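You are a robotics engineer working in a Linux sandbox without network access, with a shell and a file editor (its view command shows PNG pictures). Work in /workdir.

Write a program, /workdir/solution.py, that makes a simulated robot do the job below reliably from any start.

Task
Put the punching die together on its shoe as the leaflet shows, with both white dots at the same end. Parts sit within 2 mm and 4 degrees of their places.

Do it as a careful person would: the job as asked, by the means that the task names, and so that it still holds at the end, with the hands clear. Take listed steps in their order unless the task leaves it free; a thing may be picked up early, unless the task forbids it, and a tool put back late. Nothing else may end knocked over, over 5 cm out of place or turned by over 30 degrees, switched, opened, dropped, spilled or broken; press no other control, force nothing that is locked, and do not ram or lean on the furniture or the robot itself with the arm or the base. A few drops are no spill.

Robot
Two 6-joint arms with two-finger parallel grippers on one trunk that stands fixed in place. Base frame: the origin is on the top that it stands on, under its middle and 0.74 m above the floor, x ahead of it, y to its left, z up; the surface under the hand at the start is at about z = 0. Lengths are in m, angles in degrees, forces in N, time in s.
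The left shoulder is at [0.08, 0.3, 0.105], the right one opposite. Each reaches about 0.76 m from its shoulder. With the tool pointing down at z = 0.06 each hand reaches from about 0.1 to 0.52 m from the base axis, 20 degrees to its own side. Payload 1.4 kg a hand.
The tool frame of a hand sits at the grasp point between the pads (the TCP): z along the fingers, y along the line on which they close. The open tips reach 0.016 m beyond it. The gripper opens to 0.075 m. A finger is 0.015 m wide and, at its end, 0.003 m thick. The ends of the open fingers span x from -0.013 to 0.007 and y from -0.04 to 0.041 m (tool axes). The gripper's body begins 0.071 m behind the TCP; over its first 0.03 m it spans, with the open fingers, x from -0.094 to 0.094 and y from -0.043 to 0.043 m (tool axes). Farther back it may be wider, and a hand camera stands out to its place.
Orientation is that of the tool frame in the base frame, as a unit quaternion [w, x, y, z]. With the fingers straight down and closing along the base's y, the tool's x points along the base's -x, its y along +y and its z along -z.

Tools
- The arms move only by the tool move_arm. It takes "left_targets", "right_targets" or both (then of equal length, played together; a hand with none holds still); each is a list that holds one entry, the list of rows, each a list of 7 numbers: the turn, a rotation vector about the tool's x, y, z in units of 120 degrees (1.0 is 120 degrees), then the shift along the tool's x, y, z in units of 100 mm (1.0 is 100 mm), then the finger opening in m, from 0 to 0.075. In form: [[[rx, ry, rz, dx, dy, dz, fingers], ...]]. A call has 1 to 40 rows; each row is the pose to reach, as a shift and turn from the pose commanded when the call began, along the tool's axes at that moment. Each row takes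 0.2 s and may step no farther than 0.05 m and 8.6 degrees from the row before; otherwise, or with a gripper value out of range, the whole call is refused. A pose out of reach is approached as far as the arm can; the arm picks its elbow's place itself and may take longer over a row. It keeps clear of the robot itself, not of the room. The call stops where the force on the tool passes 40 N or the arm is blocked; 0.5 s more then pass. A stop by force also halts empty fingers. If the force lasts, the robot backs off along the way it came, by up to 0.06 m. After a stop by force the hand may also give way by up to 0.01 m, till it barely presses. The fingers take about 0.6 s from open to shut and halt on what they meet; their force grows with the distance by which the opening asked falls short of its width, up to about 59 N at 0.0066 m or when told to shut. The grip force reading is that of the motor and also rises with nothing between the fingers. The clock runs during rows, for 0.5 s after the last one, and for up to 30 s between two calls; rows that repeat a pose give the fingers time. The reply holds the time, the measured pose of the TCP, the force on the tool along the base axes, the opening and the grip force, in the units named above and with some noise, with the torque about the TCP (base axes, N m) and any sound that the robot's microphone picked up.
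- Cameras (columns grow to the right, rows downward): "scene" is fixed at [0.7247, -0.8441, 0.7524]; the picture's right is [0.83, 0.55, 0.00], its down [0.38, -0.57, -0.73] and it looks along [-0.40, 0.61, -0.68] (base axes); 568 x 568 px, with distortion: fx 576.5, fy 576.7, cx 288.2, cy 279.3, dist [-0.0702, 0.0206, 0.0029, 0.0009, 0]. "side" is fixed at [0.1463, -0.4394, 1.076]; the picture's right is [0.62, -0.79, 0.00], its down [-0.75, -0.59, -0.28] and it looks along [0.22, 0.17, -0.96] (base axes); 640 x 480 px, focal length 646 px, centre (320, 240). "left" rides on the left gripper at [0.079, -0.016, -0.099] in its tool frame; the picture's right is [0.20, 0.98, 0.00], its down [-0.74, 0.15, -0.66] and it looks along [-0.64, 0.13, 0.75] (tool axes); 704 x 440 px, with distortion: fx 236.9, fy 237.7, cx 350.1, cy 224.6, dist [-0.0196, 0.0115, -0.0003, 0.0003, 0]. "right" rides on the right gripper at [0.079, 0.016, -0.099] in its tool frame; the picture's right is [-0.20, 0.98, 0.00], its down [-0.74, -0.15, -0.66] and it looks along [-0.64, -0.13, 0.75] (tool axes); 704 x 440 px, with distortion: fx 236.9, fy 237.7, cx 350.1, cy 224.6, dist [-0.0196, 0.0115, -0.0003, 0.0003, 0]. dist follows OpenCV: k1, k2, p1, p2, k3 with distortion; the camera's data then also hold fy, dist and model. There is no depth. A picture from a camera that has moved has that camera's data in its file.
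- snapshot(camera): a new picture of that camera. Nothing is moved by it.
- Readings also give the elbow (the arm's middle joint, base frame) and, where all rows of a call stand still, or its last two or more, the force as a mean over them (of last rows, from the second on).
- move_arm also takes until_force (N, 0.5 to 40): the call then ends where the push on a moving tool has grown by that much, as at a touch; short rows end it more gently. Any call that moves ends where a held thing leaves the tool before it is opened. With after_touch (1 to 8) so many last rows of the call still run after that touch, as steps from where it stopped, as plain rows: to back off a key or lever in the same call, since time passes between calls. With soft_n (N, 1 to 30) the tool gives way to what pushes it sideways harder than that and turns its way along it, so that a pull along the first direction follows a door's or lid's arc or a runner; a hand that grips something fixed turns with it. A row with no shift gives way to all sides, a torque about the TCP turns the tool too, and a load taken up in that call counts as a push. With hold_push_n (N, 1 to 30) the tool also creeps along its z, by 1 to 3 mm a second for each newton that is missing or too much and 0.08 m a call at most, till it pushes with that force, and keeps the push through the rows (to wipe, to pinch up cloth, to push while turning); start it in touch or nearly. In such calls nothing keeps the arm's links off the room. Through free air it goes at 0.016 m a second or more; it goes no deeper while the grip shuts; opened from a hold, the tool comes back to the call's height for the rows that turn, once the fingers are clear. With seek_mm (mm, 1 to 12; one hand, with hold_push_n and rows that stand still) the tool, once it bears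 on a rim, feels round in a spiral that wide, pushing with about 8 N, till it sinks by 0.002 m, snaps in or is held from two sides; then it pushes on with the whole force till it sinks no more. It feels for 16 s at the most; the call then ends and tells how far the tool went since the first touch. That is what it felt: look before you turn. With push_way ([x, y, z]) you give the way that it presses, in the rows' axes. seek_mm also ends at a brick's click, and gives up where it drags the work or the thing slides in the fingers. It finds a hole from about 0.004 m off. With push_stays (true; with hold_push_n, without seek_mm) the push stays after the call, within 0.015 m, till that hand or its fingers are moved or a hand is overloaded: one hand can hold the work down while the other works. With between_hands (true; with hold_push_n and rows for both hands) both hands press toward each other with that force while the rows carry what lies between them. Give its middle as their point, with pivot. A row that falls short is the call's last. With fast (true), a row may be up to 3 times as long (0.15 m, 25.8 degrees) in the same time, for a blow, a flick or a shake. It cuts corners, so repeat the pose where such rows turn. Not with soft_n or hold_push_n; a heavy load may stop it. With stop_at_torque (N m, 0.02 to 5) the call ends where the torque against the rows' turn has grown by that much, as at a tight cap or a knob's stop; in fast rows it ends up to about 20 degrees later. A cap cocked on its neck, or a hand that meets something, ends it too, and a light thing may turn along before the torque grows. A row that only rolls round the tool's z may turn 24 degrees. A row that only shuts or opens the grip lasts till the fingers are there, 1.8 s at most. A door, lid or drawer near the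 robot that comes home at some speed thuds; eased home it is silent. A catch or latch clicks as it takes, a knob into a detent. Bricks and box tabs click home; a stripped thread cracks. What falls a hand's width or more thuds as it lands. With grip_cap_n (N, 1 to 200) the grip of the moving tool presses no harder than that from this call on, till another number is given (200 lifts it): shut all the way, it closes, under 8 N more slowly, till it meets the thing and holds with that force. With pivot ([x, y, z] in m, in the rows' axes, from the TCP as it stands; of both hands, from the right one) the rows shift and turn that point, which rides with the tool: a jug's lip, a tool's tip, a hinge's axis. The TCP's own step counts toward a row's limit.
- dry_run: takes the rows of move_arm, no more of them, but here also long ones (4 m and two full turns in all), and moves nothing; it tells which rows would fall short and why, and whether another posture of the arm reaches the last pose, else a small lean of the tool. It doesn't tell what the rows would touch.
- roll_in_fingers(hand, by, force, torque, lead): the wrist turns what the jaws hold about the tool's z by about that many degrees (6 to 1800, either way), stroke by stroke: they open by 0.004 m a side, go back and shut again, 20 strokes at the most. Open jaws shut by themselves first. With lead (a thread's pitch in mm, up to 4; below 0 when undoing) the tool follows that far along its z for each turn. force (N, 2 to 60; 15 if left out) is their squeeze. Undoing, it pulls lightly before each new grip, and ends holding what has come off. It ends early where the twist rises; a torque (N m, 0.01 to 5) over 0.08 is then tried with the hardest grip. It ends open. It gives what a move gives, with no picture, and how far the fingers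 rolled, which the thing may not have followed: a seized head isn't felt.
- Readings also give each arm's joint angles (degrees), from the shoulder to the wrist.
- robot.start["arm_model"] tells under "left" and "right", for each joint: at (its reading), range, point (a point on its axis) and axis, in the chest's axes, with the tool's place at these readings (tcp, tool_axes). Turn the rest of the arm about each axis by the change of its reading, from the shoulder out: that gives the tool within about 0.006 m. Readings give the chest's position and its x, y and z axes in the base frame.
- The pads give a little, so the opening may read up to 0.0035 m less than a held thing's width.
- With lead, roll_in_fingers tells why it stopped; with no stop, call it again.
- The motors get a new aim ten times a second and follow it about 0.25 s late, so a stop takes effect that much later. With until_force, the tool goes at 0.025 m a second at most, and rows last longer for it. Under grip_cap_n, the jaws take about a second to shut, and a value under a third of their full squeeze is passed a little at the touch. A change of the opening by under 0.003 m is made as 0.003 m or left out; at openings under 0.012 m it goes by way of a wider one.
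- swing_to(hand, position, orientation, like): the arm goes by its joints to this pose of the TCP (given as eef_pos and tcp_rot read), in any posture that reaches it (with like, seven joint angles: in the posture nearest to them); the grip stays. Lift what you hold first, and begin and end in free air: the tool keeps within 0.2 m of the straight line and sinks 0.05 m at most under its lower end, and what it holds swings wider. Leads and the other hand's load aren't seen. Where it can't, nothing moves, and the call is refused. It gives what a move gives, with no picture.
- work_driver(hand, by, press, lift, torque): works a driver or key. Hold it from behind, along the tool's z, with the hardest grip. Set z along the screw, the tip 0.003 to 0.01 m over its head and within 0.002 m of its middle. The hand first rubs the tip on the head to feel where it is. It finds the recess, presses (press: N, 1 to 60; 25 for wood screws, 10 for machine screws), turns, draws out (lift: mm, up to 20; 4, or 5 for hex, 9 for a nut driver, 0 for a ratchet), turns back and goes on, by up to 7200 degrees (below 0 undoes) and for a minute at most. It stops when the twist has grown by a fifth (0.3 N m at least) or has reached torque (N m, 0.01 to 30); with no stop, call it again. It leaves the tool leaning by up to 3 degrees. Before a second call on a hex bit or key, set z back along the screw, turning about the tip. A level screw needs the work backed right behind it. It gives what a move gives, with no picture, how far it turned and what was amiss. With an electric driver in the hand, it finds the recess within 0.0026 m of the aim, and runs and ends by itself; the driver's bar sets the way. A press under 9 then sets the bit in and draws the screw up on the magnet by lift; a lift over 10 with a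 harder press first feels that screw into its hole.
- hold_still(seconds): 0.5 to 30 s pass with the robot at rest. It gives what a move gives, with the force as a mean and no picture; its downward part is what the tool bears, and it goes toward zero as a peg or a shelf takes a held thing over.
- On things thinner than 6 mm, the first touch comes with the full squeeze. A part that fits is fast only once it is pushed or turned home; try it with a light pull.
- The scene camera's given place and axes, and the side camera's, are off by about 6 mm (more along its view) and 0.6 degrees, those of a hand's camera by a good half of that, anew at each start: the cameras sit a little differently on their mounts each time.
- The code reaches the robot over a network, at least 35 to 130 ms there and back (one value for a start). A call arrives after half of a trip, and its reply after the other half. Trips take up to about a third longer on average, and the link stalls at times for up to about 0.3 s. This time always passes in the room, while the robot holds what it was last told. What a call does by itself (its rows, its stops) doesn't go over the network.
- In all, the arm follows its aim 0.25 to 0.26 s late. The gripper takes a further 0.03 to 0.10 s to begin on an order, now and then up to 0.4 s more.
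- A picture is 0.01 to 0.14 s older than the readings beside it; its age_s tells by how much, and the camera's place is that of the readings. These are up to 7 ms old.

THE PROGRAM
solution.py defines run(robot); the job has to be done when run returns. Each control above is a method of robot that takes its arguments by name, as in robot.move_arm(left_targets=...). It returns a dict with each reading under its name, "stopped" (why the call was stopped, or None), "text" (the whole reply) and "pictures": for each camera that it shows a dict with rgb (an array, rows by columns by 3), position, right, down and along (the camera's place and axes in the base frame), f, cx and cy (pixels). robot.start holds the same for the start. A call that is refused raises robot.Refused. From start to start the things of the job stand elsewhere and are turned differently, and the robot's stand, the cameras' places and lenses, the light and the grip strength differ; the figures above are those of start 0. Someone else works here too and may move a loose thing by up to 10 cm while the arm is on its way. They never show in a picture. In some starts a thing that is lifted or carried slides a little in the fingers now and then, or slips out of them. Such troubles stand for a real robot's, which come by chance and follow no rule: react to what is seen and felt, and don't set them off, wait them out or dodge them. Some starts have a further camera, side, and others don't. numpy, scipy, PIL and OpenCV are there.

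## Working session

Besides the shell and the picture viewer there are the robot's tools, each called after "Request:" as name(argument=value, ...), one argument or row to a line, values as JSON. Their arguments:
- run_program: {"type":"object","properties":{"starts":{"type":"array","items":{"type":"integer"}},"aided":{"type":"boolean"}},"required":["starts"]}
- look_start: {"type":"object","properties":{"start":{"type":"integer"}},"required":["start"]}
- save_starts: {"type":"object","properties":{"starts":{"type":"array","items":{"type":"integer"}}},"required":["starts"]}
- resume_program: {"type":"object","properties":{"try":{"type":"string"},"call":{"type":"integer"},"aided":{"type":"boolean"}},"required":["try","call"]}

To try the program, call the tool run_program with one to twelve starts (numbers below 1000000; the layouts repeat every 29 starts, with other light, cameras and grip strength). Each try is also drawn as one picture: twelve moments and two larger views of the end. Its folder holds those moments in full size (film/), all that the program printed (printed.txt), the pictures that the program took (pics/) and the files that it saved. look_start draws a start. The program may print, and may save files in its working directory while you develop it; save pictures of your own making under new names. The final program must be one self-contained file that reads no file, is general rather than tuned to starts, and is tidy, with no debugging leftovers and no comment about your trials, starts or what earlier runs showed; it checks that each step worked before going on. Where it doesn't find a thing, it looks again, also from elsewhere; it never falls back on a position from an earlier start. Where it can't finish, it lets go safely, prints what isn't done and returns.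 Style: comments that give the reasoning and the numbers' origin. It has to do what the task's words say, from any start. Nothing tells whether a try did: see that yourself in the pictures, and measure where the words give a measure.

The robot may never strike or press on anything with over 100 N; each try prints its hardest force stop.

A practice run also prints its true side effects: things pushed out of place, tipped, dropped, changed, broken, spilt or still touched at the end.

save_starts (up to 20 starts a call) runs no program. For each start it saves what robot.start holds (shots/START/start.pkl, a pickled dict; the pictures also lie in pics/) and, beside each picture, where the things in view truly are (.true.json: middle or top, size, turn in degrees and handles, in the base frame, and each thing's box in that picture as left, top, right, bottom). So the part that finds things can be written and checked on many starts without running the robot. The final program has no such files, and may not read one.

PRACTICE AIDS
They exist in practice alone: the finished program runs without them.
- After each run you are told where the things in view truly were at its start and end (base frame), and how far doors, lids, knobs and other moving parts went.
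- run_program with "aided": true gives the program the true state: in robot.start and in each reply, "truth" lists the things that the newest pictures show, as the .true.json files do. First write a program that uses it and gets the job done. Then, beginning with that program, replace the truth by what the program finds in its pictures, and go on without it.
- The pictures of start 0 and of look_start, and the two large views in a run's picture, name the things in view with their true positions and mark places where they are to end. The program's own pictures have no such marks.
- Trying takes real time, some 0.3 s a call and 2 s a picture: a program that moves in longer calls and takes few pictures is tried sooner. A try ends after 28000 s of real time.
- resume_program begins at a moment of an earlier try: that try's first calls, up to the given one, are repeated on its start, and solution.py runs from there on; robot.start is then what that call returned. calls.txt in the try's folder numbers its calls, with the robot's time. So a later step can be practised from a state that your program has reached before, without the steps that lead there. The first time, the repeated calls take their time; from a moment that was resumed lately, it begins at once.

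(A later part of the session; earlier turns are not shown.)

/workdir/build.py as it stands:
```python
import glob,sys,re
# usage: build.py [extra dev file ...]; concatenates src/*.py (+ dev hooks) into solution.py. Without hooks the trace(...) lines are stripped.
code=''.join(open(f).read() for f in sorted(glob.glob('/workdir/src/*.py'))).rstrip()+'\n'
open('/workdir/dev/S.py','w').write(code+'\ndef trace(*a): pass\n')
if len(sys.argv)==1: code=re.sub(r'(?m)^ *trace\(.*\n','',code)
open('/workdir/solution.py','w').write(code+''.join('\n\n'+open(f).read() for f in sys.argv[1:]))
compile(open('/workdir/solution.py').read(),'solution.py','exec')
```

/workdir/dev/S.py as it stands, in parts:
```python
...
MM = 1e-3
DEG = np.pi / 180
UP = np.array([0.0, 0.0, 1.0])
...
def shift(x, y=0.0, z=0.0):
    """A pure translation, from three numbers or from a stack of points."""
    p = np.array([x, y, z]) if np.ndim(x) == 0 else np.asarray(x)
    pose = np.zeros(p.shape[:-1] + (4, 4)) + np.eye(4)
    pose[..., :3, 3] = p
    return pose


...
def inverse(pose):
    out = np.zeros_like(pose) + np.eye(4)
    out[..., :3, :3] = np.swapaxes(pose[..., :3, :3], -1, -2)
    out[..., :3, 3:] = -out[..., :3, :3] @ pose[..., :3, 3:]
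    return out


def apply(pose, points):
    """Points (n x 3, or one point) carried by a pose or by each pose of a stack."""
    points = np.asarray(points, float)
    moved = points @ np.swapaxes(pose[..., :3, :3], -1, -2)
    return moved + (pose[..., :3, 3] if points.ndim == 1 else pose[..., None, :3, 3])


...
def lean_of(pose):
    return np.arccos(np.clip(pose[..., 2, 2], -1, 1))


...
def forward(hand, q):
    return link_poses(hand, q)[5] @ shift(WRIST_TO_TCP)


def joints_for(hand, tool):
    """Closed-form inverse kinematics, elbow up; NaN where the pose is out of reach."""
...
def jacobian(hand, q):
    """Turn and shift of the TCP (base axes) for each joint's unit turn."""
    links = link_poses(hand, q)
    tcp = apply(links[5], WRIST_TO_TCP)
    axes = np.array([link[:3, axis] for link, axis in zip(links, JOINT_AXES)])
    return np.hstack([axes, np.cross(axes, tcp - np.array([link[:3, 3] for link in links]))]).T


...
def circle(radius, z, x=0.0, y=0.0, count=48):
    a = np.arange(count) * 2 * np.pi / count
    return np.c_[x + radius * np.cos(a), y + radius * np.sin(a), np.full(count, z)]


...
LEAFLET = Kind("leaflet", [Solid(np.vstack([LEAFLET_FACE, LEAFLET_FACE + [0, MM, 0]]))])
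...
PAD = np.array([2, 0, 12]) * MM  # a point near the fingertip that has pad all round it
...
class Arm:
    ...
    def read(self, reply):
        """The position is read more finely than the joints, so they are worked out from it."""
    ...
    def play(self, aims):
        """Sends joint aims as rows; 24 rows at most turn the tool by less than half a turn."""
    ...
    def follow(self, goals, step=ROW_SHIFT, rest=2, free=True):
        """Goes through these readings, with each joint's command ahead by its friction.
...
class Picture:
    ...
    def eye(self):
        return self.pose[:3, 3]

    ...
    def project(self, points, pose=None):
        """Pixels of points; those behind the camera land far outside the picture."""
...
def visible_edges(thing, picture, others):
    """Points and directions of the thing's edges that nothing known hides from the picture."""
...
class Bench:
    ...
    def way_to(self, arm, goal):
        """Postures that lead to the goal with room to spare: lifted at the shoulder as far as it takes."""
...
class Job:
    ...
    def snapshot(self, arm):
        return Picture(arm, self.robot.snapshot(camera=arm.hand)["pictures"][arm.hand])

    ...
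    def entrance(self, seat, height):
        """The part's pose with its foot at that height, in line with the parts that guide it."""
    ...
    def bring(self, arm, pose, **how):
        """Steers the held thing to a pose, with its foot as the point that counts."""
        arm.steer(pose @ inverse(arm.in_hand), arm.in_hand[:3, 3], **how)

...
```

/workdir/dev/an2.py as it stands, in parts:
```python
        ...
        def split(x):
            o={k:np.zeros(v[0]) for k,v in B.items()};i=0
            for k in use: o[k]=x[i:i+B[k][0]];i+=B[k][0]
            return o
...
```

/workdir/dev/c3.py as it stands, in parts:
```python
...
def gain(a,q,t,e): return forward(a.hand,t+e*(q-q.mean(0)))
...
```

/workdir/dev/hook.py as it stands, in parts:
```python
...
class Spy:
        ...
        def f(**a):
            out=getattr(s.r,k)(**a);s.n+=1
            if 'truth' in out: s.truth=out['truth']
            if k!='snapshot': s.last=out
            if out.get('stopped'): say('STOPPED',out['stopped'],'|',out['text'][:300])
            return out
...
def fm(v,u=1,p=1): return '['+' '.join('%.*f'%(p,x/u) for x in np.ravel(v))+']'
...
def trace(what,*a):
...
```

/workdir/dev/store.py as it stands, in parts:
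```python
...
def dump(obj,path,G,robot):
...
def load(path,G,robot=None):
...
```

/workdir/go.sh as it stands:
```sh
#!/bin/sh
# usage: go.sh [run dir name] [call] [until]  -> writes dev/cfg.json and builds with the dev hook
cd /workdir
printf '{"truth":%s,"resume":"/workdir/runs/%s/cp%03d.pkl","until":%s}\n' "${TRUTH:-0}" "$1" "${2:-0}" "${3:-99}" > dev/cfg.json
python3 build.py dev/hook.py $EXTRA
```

```bash
cd /workdir && grep -v truth runs/012_start0/trace.txt | head -42 | cut -c1-200; cat > dev/lk.py <<'E'
import sys,glob;sys.path[:0]=['/workdir','/workdir/dev']
import S,store
from S import *
np.set_printoptions(precision=2,suppress=True,linewidth=200)
def get(run,n): return store.load('/workdir/runs/%s/look%03d.pkl'%(run,n),vars(S))
def draw(job,p,zoom=3,half=(110,80),centre=None,edges=True):
    c=p.project(apply(p.tool,PAD+[0,0,.015]) if centre is None else centre);x0,y0=np.clip((c-half).astype(int),0,[704-2*half[0],440-2*half[1]])
    im=cv2.resize(p.rgb[y0:y0+2*half[1],x0:x0+2*half[0]],None,fx=zoom,fy=zoom,interpolation=cv2.INTER_CUBIC)
    im=(255*(im/255.)**.75).astype(np.uint8)
    for t in job.bench.things if edges else []:
        if t.kind is LEAFLET: continue
        pts,_=visible_edges(t,p,job.bench.things)
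        for u,v in (p.project(pts[::2])-[x0,y0]+.5)*zoom-.5: cv2.circle(im,(int(u*8),int(v*8)),6,(0,255,0) if t is not p.arm.held else (255,0,255),-1,cv2.LINE_AA,3)
    return im[::-1,::-1]
if __name__=='__main__':
    a=[x for x in sys.argv[2:] if x.isdigit()];z=2 if len(a)>2 else 3;h=(110,80)
    if 'wide' in sys.argv: z,h=1,(352,220)
    ims=[draw(*get(sys.argv[1],int(n))[:2],zoom=z,half=h,edges='plain' not in sys.argv) for n in a]
    k=3 if z==2 else 2
    if len(ims)>k: ims+=[ims[0]*0]*(-len(ims)%k)
    cv2.imwrite('/workdir/v/a.png',np.vstack([np.hstack(ims[i:i+k]) for i in range(0,len(ims),k)])[...,::-1])
E
ls runs/012_start0/look*
```

```text
44 CHECKPOINT
44 PLAN small button -25 at [0.436 -0.107] right cost 0.3 pitch 15 drop 10  t 1
45  travel right [27 27 82 55 -2 1] eq [0.38 -0.13 0.46 -0.14 -0.26 -0.33] err [-2.8 2.2 -1.2]
46  look grain 813 links 132 own [-0.01 -0.03 -0.08] [0.0 0.1 0.0] dq [0.1 -0.2 0.0]
46   fit loose small button sup 0.06 n 99 x [0.0 0.0 -0.0] [10.8 -3.5 0.0] 0.03 doubt [0.00 0.00 0.00] [0.54 0.39 0.20]
47  travel right [18 17 85 69 -6 -20] eq [-0.20 -0.26 0.36 -0.23 0.13 0.08] err [-0.2 -1.6 -0.1]
49  look grain 760 links 237 own [0.06 -0.04 -0.16] [0.5 0.0 0.4] dq [-0.3 0.0 0.3]
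50  travel right [35 17 85 69 2 27] eq [0.12 -0.07 -0.69 0.26 -0.08 -0.23] err [0.8 1.6 3.4]
51  look grain 812 links 218 own [0.08 0.01 0.07] [0.2 -0.0 -0.3] dq [0.2 0.0 -0.2]
51   note found again [array([360.99, -86.19])]
51 PLAN small button -25 at [0.361 -0.086] right cost 0.3 pitch 15 drop 10  t 12
52  travel right [35 15 99 51 -3 -1] eq [-0.22 0.49 -0.14 0.11 -0.16 0.26] err [0.3 -0.6 -2.2]
53  look grain 825 links 226 own [0.11 -0.05 -0.13] [0.3 -0.2 0.3] dq [-0.4 0.2 -0.1]
53   fit loose small button sup 0.48 n 104 x [-0.0 0.0 0.0] [0.2 -0.1 0.0] 0.04 doubt [0.00 0.00 0.00] [0.22 0.14 0.20]
54  steer z50.8 err rtz [0.2 1.2 -0.2] turn [0.1 -0.3 0.1] dq [0.17 -0.08 1.18 -1.68 0.00 -0.21] eq [0.21 -0.21 0.34 -0.41 0.07 0.11] F [4 3 1]
55  steer z36.0 err rtz [0.0 -0.7 -0.4] turn [-0.1 -0.1 0.2] dq [-0.14 1.53 1.39 -2.64 0.00 0.00] eq [-0.09 -0.01 0.11 -0.13 -0.03 -0.28] F [0 1 2]
56  steer z26.7 err rtz [-0.0 -0.1 -0.2] turn [-0.1 0.1 0.1] dq [0.11 0.91 0.88 -1.76 0.00 0.25] eq [-0.04 0.16 -0.19 0.20 -0.07 -0.09] F [-1 -2 2]
57  steer z21.2 err rtz [0.2 0.3 0.7] turn [-0.1 0.1 0.0] dq [0.03 0.41 0.74 -1.32 0.00 0.00] eq [0.03 0.06 -0.25 0.26 0.01 0.13] F [-0 -0 4]
58   note width 20.9 of 21.8
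59  look grain 788 links 232 own [-0.04 -0.12 -0.12] [-0.5 0.0 0.0] dq [-0.4 0.1 0.1]
59   fit loose small button sup 0.40 n 87 x [-0.0 0.0 -0.0] [-0.0 -0.1 0.0] 0.09 doubt [0.00 0.00 0.00] [0.28 0.17 0.20]
59   held off (tool axes) [0.2 -0.2 -0.1] [0.1 0.1 -0.7]
60  steer z58.7 err rtz [-0.4 0.2 -0.7] turn [-0.1 -0.1 -0.1] dq [-0.13 -3.38 -4.24 7.62 0.00 0.00] eq [0.10 -0.12 0.32 -0.27 0.12 0.01] F [-1 -1 -4]
61  travel right [15 45 53 66 -1 7] eq [-0.27 -0.75 1.13 -0.51 -0.06 -0.46] err [-1.1 -2.8 0.8]
62  look grain 646 links 52 own [0.06 0.20 0.05] [0.1 0.6 -0.2] dq [-0.1 0.1 0.2]
62   fit held wide small button sup 0.59 n 84 x [-0.0 0.4 -0.0] [0.7 -0.3 -0.4] -0.05 doubt [0.27 1.01 0.00] [0.81 0.18 0.76]
62   fit held small button sup 0.59 n 85 x [-0.0 -0.0 -0.0] [0.2 -0.1 0.0] -0.09 doubt [0.19 0.37 0.00] [0.16 0.10 0.13]
62   fit assembly shoe sup 0.76 n 244 x [0.1 0.1 0.0] [-0.3 -0.1 0.2] 0.04 doubt [0.10 0.07 0.06] [0.09 0.11 0.19]
63  steer z35.0 err rtz [0.7 2.3 -1.7] turn [-0.1 0.2 -0.2] dq [0.18 0.47 0.33 -0.72 0.27 0.45] eq [0.32 0.58 -0.65 0.32 0.20 0.45] F [2 0 3]
64  steer z31.0 err rtz [0.2 -0.7 -0.1] turn [-0.0 0.2 -0.3] dq [-0.32 -0.66 1.71 -1.29 -0.20 -0.45] eq [-0.10 0.34 -0.59 0.43 0.00 0.16] F [10 4 1]
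65  look grain 619 links 114 own [0.03 0.12 -0.03] [0.5 -0.4 0.0] dq [-0.1 -0.2 -0.2]
65   fit held wide small button sup 0.60 n 84 x [-0.1 -0.2 -0.0] [0.0 -0.0 0.1] 0.03 doubt [0.27 0.98 0.00] [0.80 0.18 0.76]
65   fit held small button sup 0.60 n 84 x [-0.0 -0.0 -0.0] [0.1 -0.0 0.0] 0.02 doubt [0.19 0.37 0.00] [0.16 0.10 0.13]
65   fit assembly shoe sup 0.74 n 240 x [0.1 0.0 0.0] [0.5 0.0 0.5] 0.09 doubt [0.10 0.07 0.05] [0.09 0.11 0.18]
66  steer z28.5 err rtz [-0.4 -0.8 -0.8] turn [0.1 -0.0 0.2] dq [-0.02 -0.39 0.96 -0.78 -0.19 -0.31] eq [-0.15 -0.26 0.64 -0.45 -0.22 -0.29] F [11 4 2]
67  steer z26.0 err rtz [3.3 1.4 3.2] turn [0.2 -0.6 0.2] dq [0.15 0.33 -0.18 0.00 0.22 0.29] eq [0.17 -0.01 -0.66 -0.04 0.00 0.01] F [-9 -1 -2]
68  push  z22.5 err rtz [-1.6 -1.2 0.7] turn [-0.1 0.3 -0.3] dq [-0.17 -0.13 1.69 -0.92 0.00 0.00] eq [-0.15 -0.02 -0.15 0.48 0.01 0.11] F [10 3 4]
69  push  z19.0 err rtz [-1.8 -1.4 3.3] turn [0.0 0.1 -0.3] dq [0.00 -0.02 0.83 -0.81 0.00 0.00] eq [-0.18 -0.35 -0.14 0.61 -0.01 0.13] F [7 2 8]
70  look grain 0 links 114 own [0.00 0.00 0.00] [0.0 0.0 0.0] dq [0.1 0.3 0.2]
70 Traceback (most recent call last):
  File "solution.py", line 1683, in run
    job.work()
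runs/012_start0/look046.pkl
runs/012_start0/look049.pkl
runs/012_start0/look051.pkl
runs/012_start0/look053.pkl
runs/012_start0/look059.pkl
runs/012_start0/look062.pkl
runs/012_start0/look065.pkl
runs/012_start0/look070.pkl
```

```bash
cd /workdir && cat > dev/hook_id.py <<'E'
def work(self):
    arm=self.arms[0];L=[]
    def go(d,n=1,tag=''):
        a=arm.aim+np.array(d)*DEG;arm.play([a]*n);L.append((tag,SPY.last['time_s'],a/DEG,arm.q/DEG,np.array(SPY.last['right_wrist_force']),np.array(SPY.last['right_eef_pos'])))
    arm.follow(self.bench.way_to(arm,np.array([15,36,56,70,0,5])*DEG),rest=0)
    for i in range(6): go(0,1,'hold')
    time.sleep(8);go(0,1,'sleep')
    s=np.array([1,-1,1,1,1,1])
    for sg,n in ((1,10),(-1,14),(1,12)):
        for i in range(n): go(.15*s*sg,1,'ramp')
        for i in range(2): go(0,1,'hold')
    for d in (1,-1,-1,1,3,-3):
        go(d*s,1,'step')
        for i in range(3): go(0,1,'hold')
    for j in (1,2,3):
        for d in (1.5,-1.5):
            go(d*np.eye(6)[j],1,'one');go(0,3,'hold')
    import pickle;pickle.dump(L,open('id.pkl','wb'))
Job.work=work
E
EXTRA=dev/hook_id.py ./go.sh 011_start0 44
```

```text
(no output)
```

Request:
resume_program(
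  try="011_start0",
  call=44,
)

```text
start 0: the program ran to its end; ended at 165 s after 86 calls; force stops 0; side effects: none; picture: runs/013_start0/film.png
truly, at the start (base frame, m): die shoe middle [0.54, -0.189, 0.012], turned -48.0 degrees; guide pillar middle [0.17, 0.0, 0.06], turned -45.0 degrees; spacer collar middle [0.493, -0.292, 0.007], turned -57.0 degrees; guide pillar middle [0.21, -0.04, 0.06], turned -45.0 degrees; spacer collar middle [0.462, -0.254, 0.007], turned 63.0 degrees; small die button middle [0.433, -0.104, 0.014], turned 80.0 degrees; red die spring middle [0.467, -0.445, 0.014], turned -73.0 degrees; small punch middle [0.343, -0.283, 0.023], turned -146.0 degrees; large die button middle [0.427, -0.381, 0.014], turned 85.0 degrees; yellow die spring middle [0.561, -0.461, 0.014], turned 54.0 degrees; large punch middle [0.403, -0.29, 0.023], turned -77.0 degrees; stripper plate middle [0.352, -0.018, 0.006], turned -7.0 degrees; top plate middle [0.411, -0.516, 0.023], turned 144.0 degrees; spotting blue tin middle [0.339, 0.339, 0.03], turned -45.0 degrees; leaflet middle [0.614, 0.003, 0.133], turned -49.0 degrees
truly, at the end (base frame, m): die shoe middle [0.54, -0.189, 0.012], turned -48.0 degrees; guide pillar middle [0.17, 0.0, 0.06], turned -45.0 degrees; spacer collar middle [0.493, -0.292, 0.007], turned -57.0 degrees; guide pillar middle [0.21, -0.04, 0.06], turned -45.0 degrees; spacer collar middle [0.462, -0.254, 0.007], turned 63.0 degrees; small die button middle [0.433, -0.104, 0.014], turned 80.0 degrees; red die spring middle [0.467, -0.445, 0.014], turned -73.0 degrees; small punch middle [0.343, -0.283, 0.023], turned -146.0 degrees; large die button middle [0.427, -0.381, 0.014],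 turned 85.0 degrees; yellow die spring middle [0.561, -0.461, 0.014], turned 54.0 degrees; large punch middle [0.403, -0.29, 0.023], turned -77.0 degrees; stripper plate middle [0.352, -0.018, 0.006], turned -7.0 degrees; top plate middle [0.411, -0.516, 0.023], turned 144.0 degrees; leaflet middle [0.614, 0.003, 0.133], turned -49.0 degrees; spotting blue tin middle [0.339, 0.339, 0.03], turned -45.0 degrees
calls 130 real 60
```

```bash
cd /workdir && cat > dev/plot.py <<'E'
import numpy as np,cv2
def panel(curves,w=520,h=210,title='',dots=True):
    im=np.full((h,w,3),255,np.uint8);X=np.concatenate([c[0] for c in curves]);Y=np.concatenate([c[1] for c in curves])
    x0,x1,y0,y1=X.min(),X.max(),Y.min(),Y.max();f=lambda x,y:(int(38+(x-x0)/(x1-x0+1e-9)*(w-45)),int(h-8-(y-y0)/(y1-y0+1e-9)*(h-20)))
    st=10**np.floor(np.log10((y1-y0)/2.5+1e-9));st*=1 if (y1-y0)/st<9 else 2 if (y1-y0)/st<16 else 5
    for y in np.arange(np.ceil(y0/st),y1/st)*st: cv2.line(im,f(x0,y),f(x1,y),(220,220,220));cv2.putText(im,'%.3g'%y,(0,f(x0,y)[1]+3),0,.35,(0,0,0))
    for c,col in zip(curves,[(200,0,0),(0,0,220),(0,150,0),(0,160,220),(180,0,180),(0,0,0)]*3):
        P=[f(x,y) for x,y in zip(c[0],c[1])]
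        if len(c)<3: cv2.polylines(im,[np.array(P)],False,col,1,cv2.LINE_AA)
        for p in P if dots else []: cv2.circle(im,p,1 if len(c)<3 else 2,col,-1)
    cv2.putText(im,title+' x %.3g..%.3g'%(x0,x1),(45,11),0,.4,(0,0,0));return im
def grid(P,k=2,path='/workdir/v/a.png'):
    P=P+[P[0]*0]*(-len(P)%k);cv2.imwrite(path,np.vstack([np.hstack(P[i:i+k]) for i in range(0,len(P),k)]))
E
python3 - <<'E'
import pickle,sys;sys.path.insert(0,'dev')
from plot import *
L=pickle.load(open('runs/013_start0/id.pkl','rb'));t=np.arange(len(L));A=np.array([l[2] for l in L]);Q=np.array([l[3] for l in L])
grid([panel([(t,A[:,j]-A[0,j]),(t,Q[:,j]-A[0,j])],title='J%d'%(j+1),h=260) for j in range(6)])
print([round(l[1],1) for l in L[:12]])
E
```

```text
[86.9, 87.7, 88.5, 89.3, 90.1, 90.9, 99.7, 100.5, 101.2, 102.0, 102.8, 103.6]
```

View /workdir/v/a.png

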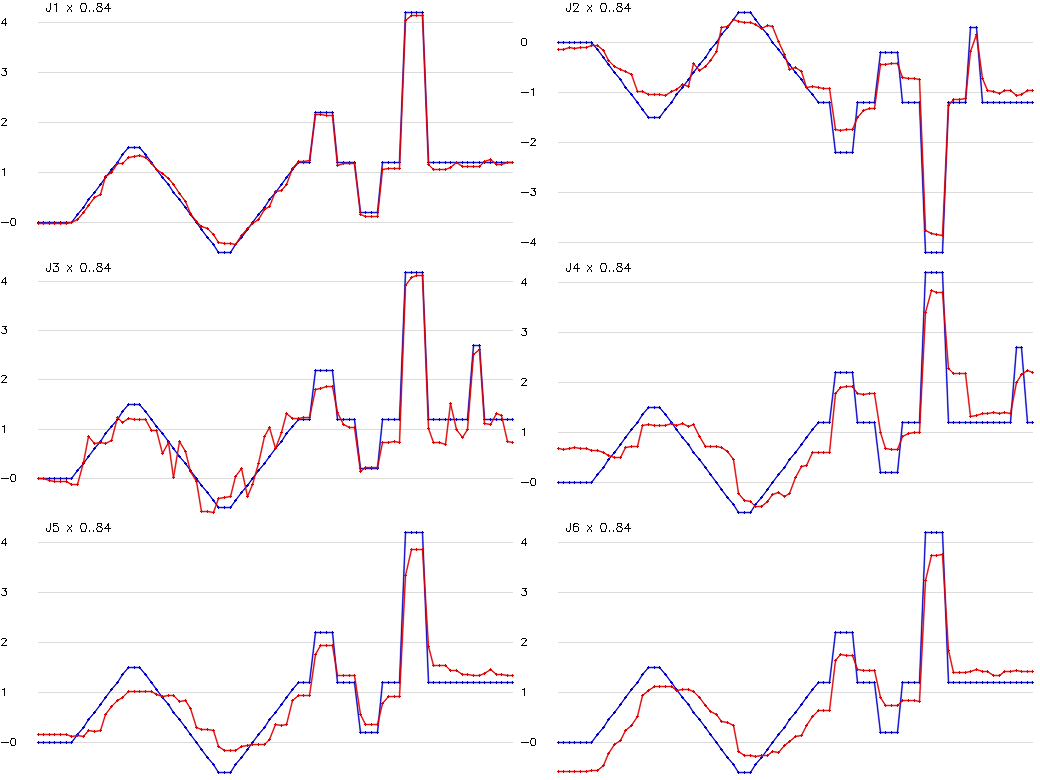

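```bash
cd /workdir && cat > dev/hook_id.py <<'E'
def work(self):
    arm=self.arms[0];L=[]
    def log(tag): L.append((tag,SPY.last['time_s'],arm.aim/DEG,arm.q/DEG,np.array(SPY.last['right_wrist_force']),np.array(SPY.last['right_ft_torque']),np.array(SPY.last['right_eef_pos']),SPY.last['right_joint angles']))
    def go(d,n=1,tag='',rest=0):
        d=np.array(d)*DEG*np.ones(6);arm.play([arm.aim+d*(i+1)/n for i in range(n)]+[arm.aim+d]*rest);log(tag)
    arm.follow(self.bench.way_to(arm,np.array([15,36,56,70,0,5])*DEG),rest=3);log('');print(SPY.last['text'])
    s=np.array([1,-1,1,1,1,1]);e=np.eye(6)
    for i in range(12): go(.002*s*(-1)**i,1,'tiny')
    for i in range(12): go(.15*e[0],1,'j1')
    for sg in (1,-1):
        for i in range(12): go(.15*e[2]*sg,1,'j3')
    for sg in (1,-1):
        for i in range(12): go(.15*e[1]*sg,1,'j2')
    for sg in (1,-1):
        for i in range(12): go(.15*s*sg,5,'slow')
    for sg in (1,-1):
        for i in range(12): go(.15*s*sg,1,'rest',4)
    import pickle;pickle.dump(L,open('id.pkl','wb'))
Job.work=work
E
EXTRA=dev/hook_id.py ./go.sh 011_start0 44
```

```text
(no output)
```

Request:
resume_program(
  try="011_start0",
  call=44,
)

```text
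start 0: the program ran to its end; ended at 221 s after 121 calls; force stops 0; side effects: none; picture: runs/014_start0/film.png
truly, at the start (base frame, m): die shoe middle [0.54, -0.189, 0.012], turned -48.0 degrees; guide pillar middle [0.17, 0.0, 0.06], turned -45.0 degrees; spacer collar middle [0.493, -0.292, 0.007], turned -57.0 degrees; guide pillar middle [0.21, -0.04, 0.06], turned -45.0 degrees; spacer collar middle [0.462, -0.254, 0.007], turned 63.0 degrees; small die button middle [0.433, -0.104, 0.014], turned 80.0 degrees; red die spring middle [0.467, -0.445, 0.014], turned -73.0 degrees; small punch middle [0.343, -0.283, 0.023], turned -146.0 degrees; large die button middle [0.427, -0.381, 0.014], turned 85.0 degrees; yellow die spring middle [0.561, -0.461, 0.014], turned 54.0 degrees; large punch middle [0.403, -0.29, 0.023], turned -77.0 degrees; stripper plate middle [0.352, -0.018, 0.006], turned -7.0 degrees; top plate middle [0.411, -0.516, 0.023], turned 144.0 degrees; spotting blue tin middle [0.339, 0.339, 0.03], turned -45.0 degrees; leaflet middle [0.614, 0.003, 0.133], turned -49.0 degrees
truly, at the end (base frame, m): die shoe middle [0.54, -0.189, 0.012], turned -48.0 degrees; guide pillar middle [0.17, 0.0, 0.06], turned -45.0 degrees; spacer collar middle [0.493, -0.292, 0.007], turned -57.0 degrees; guide pillar middle [0.21, -0.04, 0.06], turned -45.0 degrees; spacer collar middle [0.462, -0.254, 0.007], turned 63.0 degrees; small die button middle [0.433, -0.104, 0.014], turned 80.0 degrees; red die spring middle [0.467, -0.445, 0.014], turned -73.0 degrees; small punch middle [0.343, -0.283, 0.023], turned -146.0 degrees; large die button middle [0.427, -0.381, 0.014], turned 85.0 degrees; yellow die spring middle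 [0.561, -0.461, 0.014], turned 54.0 degrees; large punch middle [0.403, -0.29, 0.023], turned -77.0 degrees; stripper plate middle [0.352, -0.018, 0.006], turned -7.0 degrees; top plate middle [0.411, -0.516, 0.023], turned 144.0 degrees; leaflet middle [0.614, 0.003, 0.133], turned -49.0 degrees; spotting blue tin middle [0.339, 0.339, 0.03], turned -45.0 degrees
time_s: 86.7
left_eef_pos: [0.2833, 0.4041, 0.2847]
left_tcp_rot: [0.268, -0.207, 0.939, 0.06]
left_wrist_force: [-0.6, -1.1, -3.7]
left_mean force: [-1.26, -1.38, -3.68]
left_ft_torque: [0.04, -0.02, 0.07]
left_width: 0.0751
left_gripper_force: 0.1
left_joint angles: [-24.9, -14.3, 0.0, 81.2, 81.2, 90.1, -0.1]
left_elbow: [0.019, 0.2808, 0.3608]
right_eef_pos: [0.4977, -0.1751, 0.1288]
right_tcp_rot: [0.155, -0.095, 0.983, 0.03]
right_wrist_force: [-9.8, -2.2, -3.2]
right_mean force: [-9.34, -2.58, -3.75]
right_ft_torque: [-0.07, 0.04, 0.02]
right_width: 0.0751
right_gripper_force: 0.0
right_joint angles: [15.3, 35.9, 0.0, 56.0, 69.9, 89.6, 4.4]
right_elbow: [0.229, -0.254, 0.3191]
right joints allow a turn about the tool's z of: [110.0, -120.0]
chest position: [-0.0001, 0.0, 0.1051]
chest axes: [[1.0, 0.0, 0.0], [0.0, 1.0, 0.0], [0.0, 0.0, 1.0]]
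calls 165 real 88
```

```bash
cd /workdir && python3 - <<'E'
import pickle,sys;sys.path.insert(0,'dev')
from plot import *
L=pickle.load(open('runs/014_start0/id.pkl','rb'));t=np.arange(len(L));A=np.array([l[2] for l in L]);Q=np.array([l[3] for l in L])
grid([panel([(t,A[:,j]-A[0,j]),(t,Q[:,j]-A[0,j])],title='J%d'%(j+1),h=190,w=1000) for j in range(4)],1)
E
```

```text
(no output)
```

View /workdir/v/a.png

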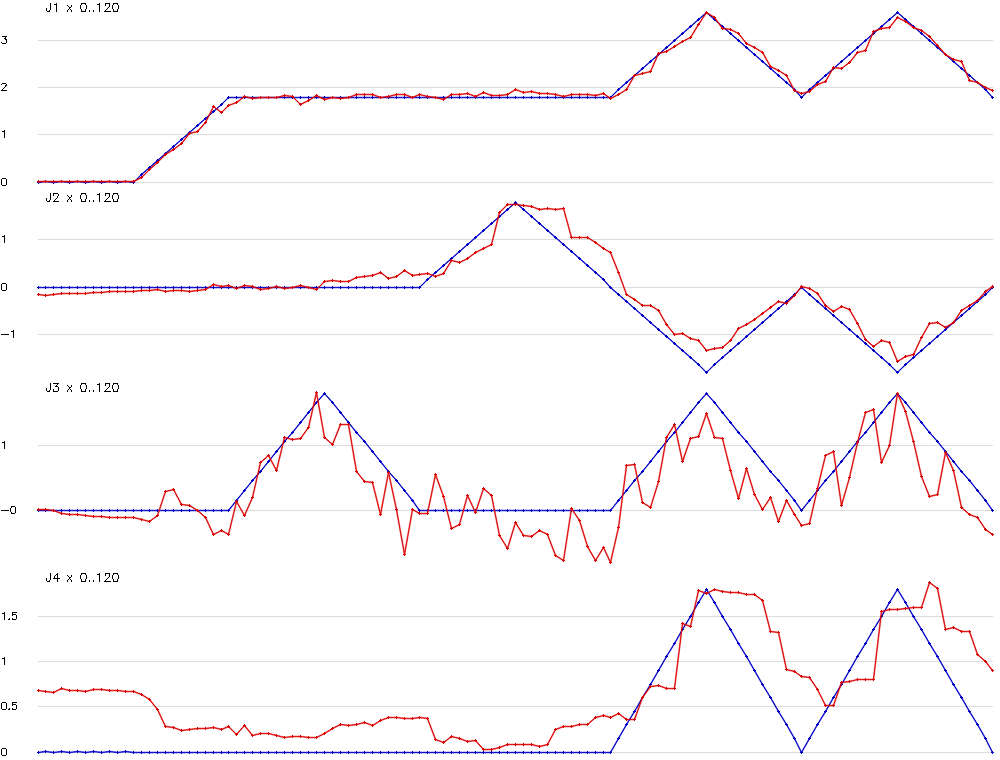

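```bash
cd /workdir && python3 - <<'E'
import pickle,sys;sys.path.insert(0,'dev')
from plot import *
from S import *
np.set_printoptions(precision=2,suppress=True,linewidth=200)
L=pickle.load(open('runs/014_start0/id.pkl','rb'));t=np.arange(len(L));A=np.array([l[2] for l in L]);Q=np.array([l[3] for l in L])
Ta,Tq=forward('right',A*DEG),forward('right',Q*DEG);e=(Tq-Ta)[:,:3,3]/MM;h=A[:,0]*DEG
r=e[:,0]*np.cos(h)+e[:,1]*np.sin(h);tt=-e[:,0]*np.sin(h)+e[:,1]*np.cos(h);pit=(Q-A)[:,1:4].sum(1)
tau=np.array([jacobian('right',q*DEG).T@np.r_[l[5],l[4]] for q,l in zip(Q,L)])
P=[panel([(t,r),(t,tt),(t,e[:,2]),(t,pit*3)],title='r(blue) t(red) z(green) 3*pitch',w=1020,h=260)]
P.append(np.hstack([panel([((Q-A)[:,j],tau[:,j],0)],title='J%d tau vs err'%(j+1),w=340,h=220) for j in range(3)]))
P.append(np.hstack([panel([((Q-A)[:,j],tau[:,j],0)],title='J%d tau vs err'%(j+1),w=340,h=220) for j in range(3,6)]))
cv2.imwrite('v/a.png',np.vstack(P))
E
```

```text
(no output)
```

View /workdir/v/a.png

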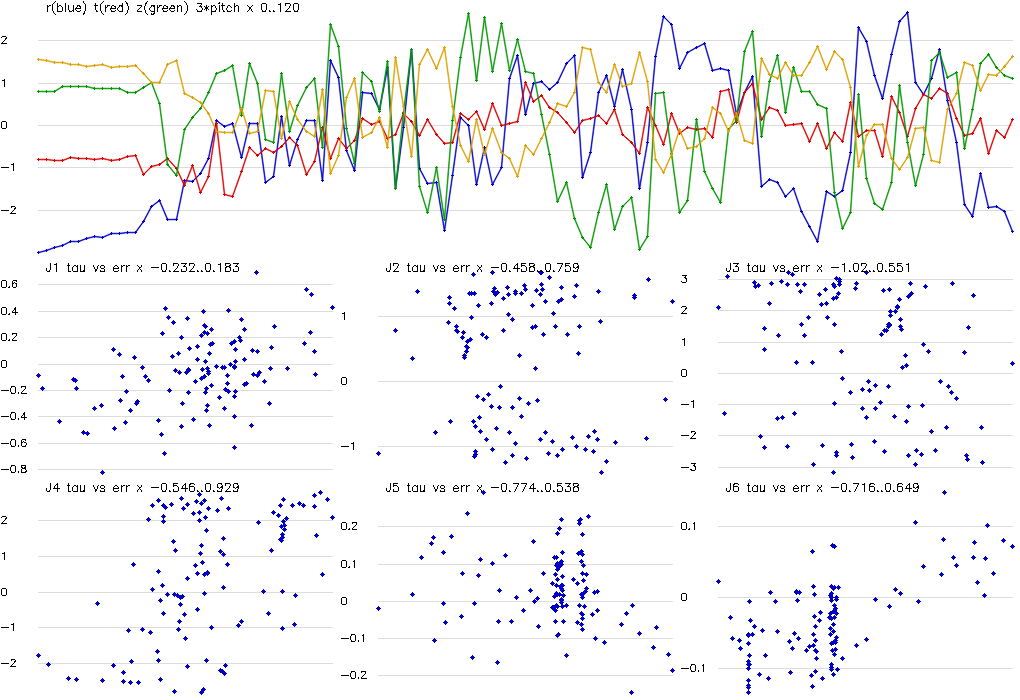

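```bash
cd /workdir && cat > dev/hook_id.py <<'E'
def work(self):
    arm=self.arms[0];L=[]
    def log(tag): L.append((tag,SPY.last['time_s'],arm.aim/DEG,arm.q/DEG,np.array(SPY.last['right_wrist_force']),np.array(SPY.last['right_ft_torque']),np.array(SPY.last['right_eef_pos']),SPY.last['right_joint angles']))
    def go(d,n=1,tag='',rest=0):
        T=forward('right',arm.aim);q=[joints_for('right',shift(np.array(d)*MM*(i+1)/n)@T) for i in range(n)];arm.play(q+q[-1:]*rest);log(tag)
    arm.follow(self.bench.way_to(arm,np.array([15,36,56,70,0,5])*DEG),rest=3);log('')
    for i in range(20): go([0,0,-8*(-1)**i],1,'rep',1)
    for i in range(50): go([.1,0,0],1,'x.1')
    for i in range(25): go([.3,0,0],1,'x.3')
    for i in range(20): go([.6,0,0],1,'x.6')
    for i in range(20): go([-3*(-1)**i,0,0],15,'repslow',0)
    import pickle;pickle.dump(L,open('id.pkl','wb'))
Job.work=work
E
EXTRA=dev/hook_id.py ./go.sh 011_start0 44; cat > dev/idp.py <<'E'
import pickle,sys;sys.path.insert(0,'/workdir/dev')
from plot import *
from S import *
np.set_printoptions(precision=2,suppress=True,linewidth=200)
L=pickle.load(open('/workdir/runs/%s/id.pkl'%sys.argv[1],'rb'));t=np.arange(len(L));A=np.array([l[2] for l in L]);Q=np.array([l[3] for l in L])
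Ta,Tq=forward('right',A*DEG),forward('right',Q*DEG);e=(Tq-Ta)[:,:3,3]/MM;pit=(Q-A)[:,1:4].sum(1)
P=[panel([(t,e[:,0]),(t,e[:,1]),(t,e[:,2])],title='err x(blue) y(red) z(green)',w=1020,h=260)]
P.append(panel([(t,(Q-A)[:,j]) for j in range(4)],title='joint err 1 blue 2 red 3 green 4 yellow',w=1020,h=260))
cv2.imwrite('/workdir/v/a.png',np.vstack(P))
E
```

```text
(no output)
```

Request:
resume_program(
  try="011_start0",
  call=44,
)

```text
start 0: the program ran to its end; ended at 255 s after 136 calls; force stops 0; side effects: none; picture: runs/015_start0/film.png
truly, at the start (base frame, m): die shoe middle [0.54, -0.189, 0.012], turned -48.0 degrees; guide pillar middle [0.17, 0.0, 0.06], turned -45.0 degrees; spacer collar middle [0.493, -0.292, 0.007], turned -57.0 degrees; guide pillar middle [0.21, -0.04, 0.06], turned -45.0 degrees; spacer collar middle [0.462, -0.254, 0.007], turned 63.0 degrees; small die button middle [0.433, -0.104, 0.014], turned 80.0 degrees; red die spring middle [0.467, -0.445, 0.014], turned -73.0 degrees; small punch middle [0.343, -0.283, 0.023], turned -146.0 degrees; large die button middle [0.427, -0.381, 0.014], turned 85.0 degrees; yellow die spring middle [0.561, -0.461, 0.014], turned 54.0 degrees; large punch middle [0.403, -0.29, 0.023], turned -77.0 degrees; stripper plate middle [0.352, -0.018, 0.006], turned -7.0 degrees; top plate middle [0.411, -0.516, 0.023], turned 144.0 degrees; spotting blue tin middle [0.339, 0.339, 0.03], turned -45.0 degrees; leaflet middle [0.614, 0.003, 0.133], turned -49.0 degrees
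truly, at the end (base frame, m): die shoe middle [0.54, -0.189, 0.012], turned -48.0 degrees; guide pillar middle [0.17, 0.0, 0.06], turned -45.0 degrees; spacer collar middle [0.493, -0.292, 0.007], turned -57.0 degrees; guide pillar middle [0.21, -0.04, 0.06], turned -45.0 degrees; spacer collar middle [0.462, -0.254, 0.007], turned 63.0 degrees; small die button middle [0.433, -0.104, 0.014], turned 80.0 degrees; red die spring middle [0.467, -0.445, 0.014], turned -73.0 degrees; small punch middle [0.343, -0.283, 0.023], turned -146.0 degrees; large die button middle [0.427, -0.381, 0.014], turned 85.0 degrees; yellow die spring middle [0.561, -0.461, 0.014], turned 54.0 degrees; large punch middle [0.403, -0.29, 0.023], turned -77.0 degrees; stripper plate middle [0.352, -0.018, 0.006], turned -7.0 degrees; top plate middle [0.411, -0.516, 0.023], turned 144.0 degrees; leaflet middle [0.614, 0.003, 0.133], turned -49.0 degrees; spotting blue tin middle [0.339, 0.339, 0.03], turned -45.0 degrees
calls 180 real 105
```

```bash
cd /workdir && python3 dev/idp.py 015_start0
```

```text
(no output)
```

View /workdir/v/a.png

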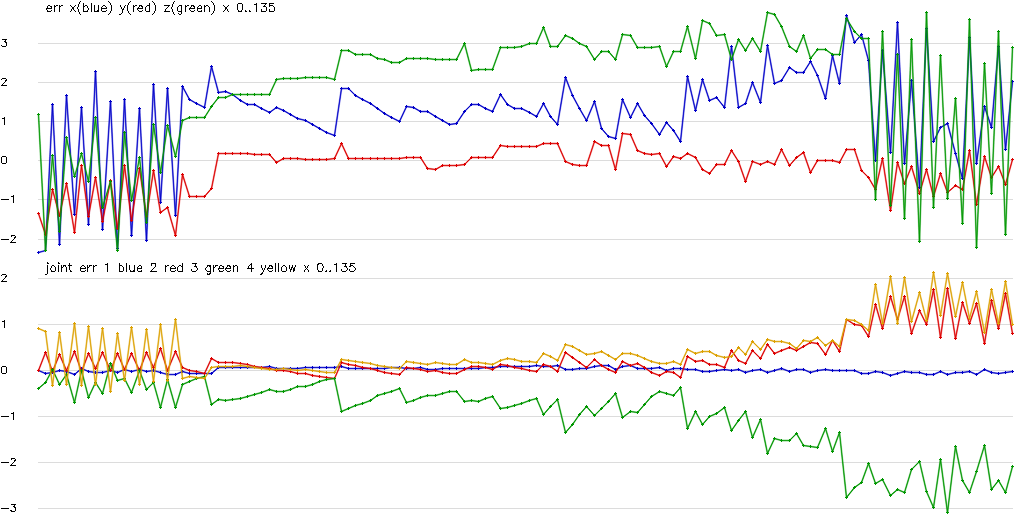

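```bash
cd /workdir && sed -n '1,2p;20,23p' runs/012_start0/calls.txt
cat > dev/hook_id.py <<'E'
def run(robot):
    global SPY,LOG,T0,CFG
    SPY=Spy(robot);LOG=open('trace.txt','w');T0=time.time();CFG={}
    job,p,_=store.load('/workdir/runs/012_start0/look065.pkl',globals(),SPY);SPY.n=65
    arm=job.arms[0];seat=job.seats[0]
    def rep(t): print(t,'foot-seat',fm((arm.held.pose-seat.pose)[:3,3],MM),'lean %.1f'%(lean_of(arm.held.pose)/DEG),'aim-q',fm((forward('right',arm.aim)-forward('right',arm.q))[:3,3],MM),SPY.last['right_wrist_force'],SPY.last['time_s'])
    job.bring(arm,shift(2*MM,-1.5*MM,0)@job.entrance(seat,seat.entry+3*MM));rep('ready')
    T=forward('right',arm.aim);down=(inverse(arm.pose)[:3,:3]@-UP).tolist()
    r=SPY.move_arm(right_targets=[[[0]*6+[0]]*2],hold_push_n=10,seek_mm=4,push_way=down);arm.read(r);rep('seek')
    print(r['stopped'],[l for l in r['text'].split('\n') if not l.startswith(('left','chest','right_','time'))],[k for k in r if not k.startswith(('left_','right_'))])
    r=SPY.move_arm(right_targets=[[[0]*6+[0]]*4]);arm.read(r);rep('hold')
    trace('look',job,job.snapshot(arm))
    r=SPY.move_arm(right_targets=[[[0]*6+[.03]]*4]);arm.read(r);rep('open')
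    r=SPY.move_arm(right_targets=[[[0]*3+(-.2*np.array(down)).tolist()+[.03]]*4]);arm.read(r);rep('up20')
    trace('look',job,job.snapshot(arm))
E
python3 build.py dev/hook.py dev/hook_id.py
```

```text
1 2.4 s move_arm
2 4.4 s move_arm
20 39.9 s move_arm
21 39.9 s snapshot
22 42.8 s move_arm
23 42.9 s snapshot
```

Request:
resume_program(
  try="012_start0",
  call=65,
)

```text
start 0: the program crashed; ended at 136 s after 4 calls; force stops 0; side effects: pd button0 is still touched; picture: runs/016_start0/film.png
truly, at the start (base frame, m): die shoe middle [0.54, -0.189, 0.012], turned -48.0 degrees; guide pillar middle [0.17, 0.0, 0.06], turned -45.0 degrees; spacer collar middle [0.493, -0.292, 0.007], turned -57.0 degrees; guide pillar middle [0.21, -0.04, 0.06], turned -45.0 degrees; spacer collar middle [0.462, -0.254, 0.007], turned 63.0 degrees; small die button middle [0.433, -0.104, 0.014], turned 80.0 degrees; red die spring middle [0.467, -0.445, 0.014], turned -73.0 degrees; small punch middle [0.343, -0.283, 0.023], turned -146.0 degrees; large die button middle [0.427, -0.381, 0.014], turned 85.0 degrees; yellow die spring middle [0.561, -0.461, 0.014], turned 54.0 degrees; large punch middle [0.403, -0.29, 0.023], turned -77.0 degrees; stripper plate middle [0.352, -0.018, 0.006], turned -7.0 degrees; top plate middle [0.411, -0.516, 0.023], turned 144.0 degrees; spotting blue tin middle [0.339, 0.339, 0.03], turned -45.0 degrees; leaflet middle [0.614, 0.003, 0.133], turned -49.0 degrees
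truly, at the end (base frame, m): die shoe middle [0.54, -0.189, 0.012], turned -48.0 degrees; guide pillar middle [0.17, 0.0, 0.06], turned -45.0 degrees; spacer collar middle [0.493, -0.292, 0.007], turned -57.0 degrees; guide pillar middle [0.21, -0.04, 0.06], turned -45.0 degrees; spacer collar middle [0.462, -0.254, 0.007], turned 63.0 degrees; small die button middle [0.524, -0.172, 0.038], turned 54.0 degrees; red die spring middle [0.467, -0.445, 0.014], turned -73.0 degrees; small punch middle [0.343, -0.283, 0.023], turned -146.0 degrees; large die button middle [0.427, -0.381, 0.014], turned 85.0 degrees; yellow die spring middle [0.561, -0.461, 0.014], turned 54.0 degrees; large punch middle [0.403, -0.29, 0.023], turned -77.0 degrees; stripper plate middle [0.352, -0.018, 0.006], turned -7.0 degrees; top plate middle [0.411, -0.516, 0.023], turned 144.0 degrees; leaflet middle [0.614, 0.003, 0.133], turned -49.0 degrees; spotting blue tin middle [0.339, 0.339, 0.03], turned -45.0 degrees
ready foot-seat [1.7 -1.5 24.7] lean 0.1 aim-q [2.3 1.0 1.9] [8.2, 2.4, 0.8] 117.1
seek foot-seat [1.7 -1.8 22.4] lean 1.4 aim-q [2.5 2.1 4.1] [-3.9, -1.6, 5.1] 134.5
None ["right joints allow a turn about the tool's z of: [110.0, -120.0]", 'the right tool went since the first touch: [0.0004, -0.0008, 0.0002]'] ['stopped', 'text', 'time_s', "right joints allow a turn about the tool's z of", 'the right tool went since the first touch', 'chest position', 'chest axes', 'pictures']
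hold foot-seat [1.8 -2.0 22.4] lean 1.4 aim-q [2.4 2.2 4.1] [-4.4, -0.7, 4.8] 135.9
Traceback (most recent call last):
  File "solution.py", line 1701, in run
    trace('look',job,job.snapshot(arm))
    ~~~~~^^^^^^^^^^^^^^^^^^^^^^^^^^^^^^
  File "solution.py", line 1659, in trace
    job,p=a;C=job.calibration;n=len(C.pictures)-1
                                    ^^^^^^^^^^
AttributeError: 'NoneType' object has no attribute 'pictures'
```

```bash
cd /workdir; python3 - <<'E'
import pickle,sys;sys.path.insert(0,'dev')
from S import *
np.set_printoptions(precision=2,suppress=True,linewidth=200)
L=pickle.load(open('runs/015_start0/id.pkl','rb'));A=np.array([l[2] for l in L]);Q=np.array([l[3] for l in L])
Ta,Tq=forward('right',A*DEG),forward('right',Q*DEG);e=(Tq-Ta)[:,:3,3]/MM
print(A[1]-A[0])
for i in list(range(1,21,2))+list(range(2,21,2)): print(i,(Q-A)[i,:4],e[i],L[i][4])
print()
for i in range(22,48): print(i,(Q[i]-Q[21])[:4],(A[i]-A[21])[1:4],L[i][4])
E
```

```text
[ 0.   -0.47  2.61 -2.14 -0.   -0.  ]
1 [-0.05  0.39 -0.25  0.86] [-2.29 -1.9  -2.28] [9.4 2.6 3.3]
3 [ 0.01  0.36 -0.3   0.84] [-2.15 -1.4  -1.82] [8.4 2.5 2.7]
5 [-0.07  0.42 -0.69  1.02] [-1.38 -1.82 -0.4 ] [6.6 1.2 3.9]
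7 [-0.02  0.37 -0.58  0.96] [-1.63 -1.43 -0.52] [5.6 1.7 3.6]
9 [-0.03  0.4  -0.49  0.92] [-1.75 -1.54 -1.19] [6.7 2.  2.4]
11 [-0.03  0.37 -0.21  0.81] [-2.25 -1.72 -2.3 ] [8.8 2.7 2.5]
13 [-0.02  0.37 -0.48  0.95] [-1.92 -1.54 -1.01] [8.1 2.1 3.6]
15 [-0.01  0.39 -0.4   0.9 ] [-2.05 -1.43 -1.58] [6.5 1.9 2.2]
17 [-0.03  0.48 -0.81  1.01] [-1.06 -1.33 -0.31] [5.3 0.4 3. ]
19 [-0.08  0.41 -0.8   1.11] [-1.39 -1.9   0.1 ] [6.8 1.9 2.7]
2 [-0.03 -0.02  0.04 -0.32] [ 1.43 -0.75  0.12] [-7.5 -2.4 -4.2]
4 [-0.01 -0.   -0.08 -0.29] [ 1.66 -0.58  0.59] [-7.9 -2.7 -3.9]
6 [ 0.04 -0.    0.   -0.32] [ 1.36 -0.12  0.2 ] [-7.7 -2.7 -4.3]
8 [-0.03  0.04 -0.26 -0.29] [ 2.27 -0.44  1.11] [-10.3  -3.2  -3.9]
10 [-0.   -0.    0.16 -0.45] [ 1.5  -0.5  -0.52] [-7.  -3.2 -4.4]
12 [ 0.04  0.04 -0.18 -0.21] [ 1.55 -0.12  0.71] [-9.3 -3.  -4. ]
14 [ 0.03  0.01  0.01 -0.31] [ 1.34 -0.2   0.09] [-6.1 -1.6 -3.5]
16 [-0.    0.06 -0.26 -0.22] [ 1.96 -0.24  0.93] [-10.5  -2.6  -3.5]
18 [-0.09  0.02 -0.19 -0.2 ] [ 1.85 -1.2   0.89] [-8.5 -1.4 -3.7]
20 [-0.01  0.08 -0.31 -0.17] [ 1.89 -0.36  1.02] [-9.5 -3.2 -3.7]

22 [0. 0. 0. 0.] [ 0.03 -0.05  0.02] [-6.  -1.4 -2.8]
23 [0. 0. 0. 0.] [ 0.06 -0.1   0.04] [-6.5 -0.8 -2.2]
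24 [-0.01  0.36 -0.65  0.27] [ 0.09 -0.15  0.06] [-9.9 -2.8 -4.4]
25 [ 0.11  0.3  -0.6   0.3 ] [ 0.12 -0.2   0.08] [-8.  -1.8 -3.5]
26 [ 0.1   0.33 -0.67  0.32] [ 0.15 -0.25  0.1 ] [-8.7 -2.7 -4. ]
27 [ 0.1   0.35 -0.7   0.34] [ 0.18 -0.3   0.12] [-7.  -2.2 -3.5]
28 [ 0.1   0.37 -0.73  0.38] [ 0.21 -0.35  0.14] [-6.9 -2.1 -2.7]
29 [ 0.1   0.37 -0.73  0.38] [ 0.25 -0.4   0.16] [-7.1 -1.6 -3.1]
30 [ 0.1   0.37 -0.74  0.37] [ 0.28 -0.45  0.17] [-7.2 -2.5 -2.5]
31 [ 0.1   0.37 -0.74  0.37] [ 0.31 -0.5   0.19] [-5.5 -2.1 -3.3]
32 [ 0.1   0.37 -0.74  0.37] [ 0.34 -0.55  0.21] [-6.  -1.4 -2. ]
33 [ 0.05  0.37 -0.82  0.4 ] [ 0.37 -0.6   0.23] [-10.4  -3.3  -5.7]
34 [ 0.06  0.4  -0.88  0.43] [ 0.4  -0.65  0.25] [-8.7 -2.8 -3.8]
35 [ 0.06  0.4  -0.88  0.43] [ 0.43 -0.7   0.27] [-9.2 -2.2 -3.4]
36 [ 0.06  0.4  -0.88  0.43] [ 0.46 -0.75  0.29] [-8.2 -2.7 -3.6]
37 [ 0.06  0.43 -0.92  0.46] [ 0.49 -0.8   0.31] [-8.2 -1.6 -2.5]
38 [ 0.06  0.43 -0.92  0.46] [ 0.52 -0.86  0.33] [-7.9 -2.6 -3.6]
39 [ 0.06  0.43 -0.92  0.46] [ 0.55 -0.91  0.35] [-7.2 -2.3 -2.8]
40 [ 0.06  0.43 -0.92  0.46] [ 0.59 -0.96  0.37] [-6.9 -2.  -3.1]
41 [ 0.06  0.45 -0.95  0.48] [ 0.62 -1.01  0.39] [-6.6 -1.9 -2.5]
42 [ 0.07  0.81 -1.71  0.78] [ 0.65 -1.06  0.41] [-9.8 -2.3 -4. ]
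43 [ 0.02  0.81 -1.71  0.78] [ 0.68 -1.11  0.43] [-2.6 -0.5  0.5]
44 [ 0.02  0.82 -1.7   0.79] [ 0.71 -1.16  0.45] [-2.5 -0.5  0. ]
45 [ 0.02  0.82 -1.7   0.79] [ 0.74 -1.21  0.47] [-2.4 -0.6 -0.2]
46 [ 0.02  0.82 -1.7   0.79] [ 0.77 -1.26  0.49] [-2.2 -1.6 -0.3]
47 [ 0.02  0.8  -1.64  0.75] [ 0.8  -1.32  0.51] [-1.5 -0.9  1.3]
```

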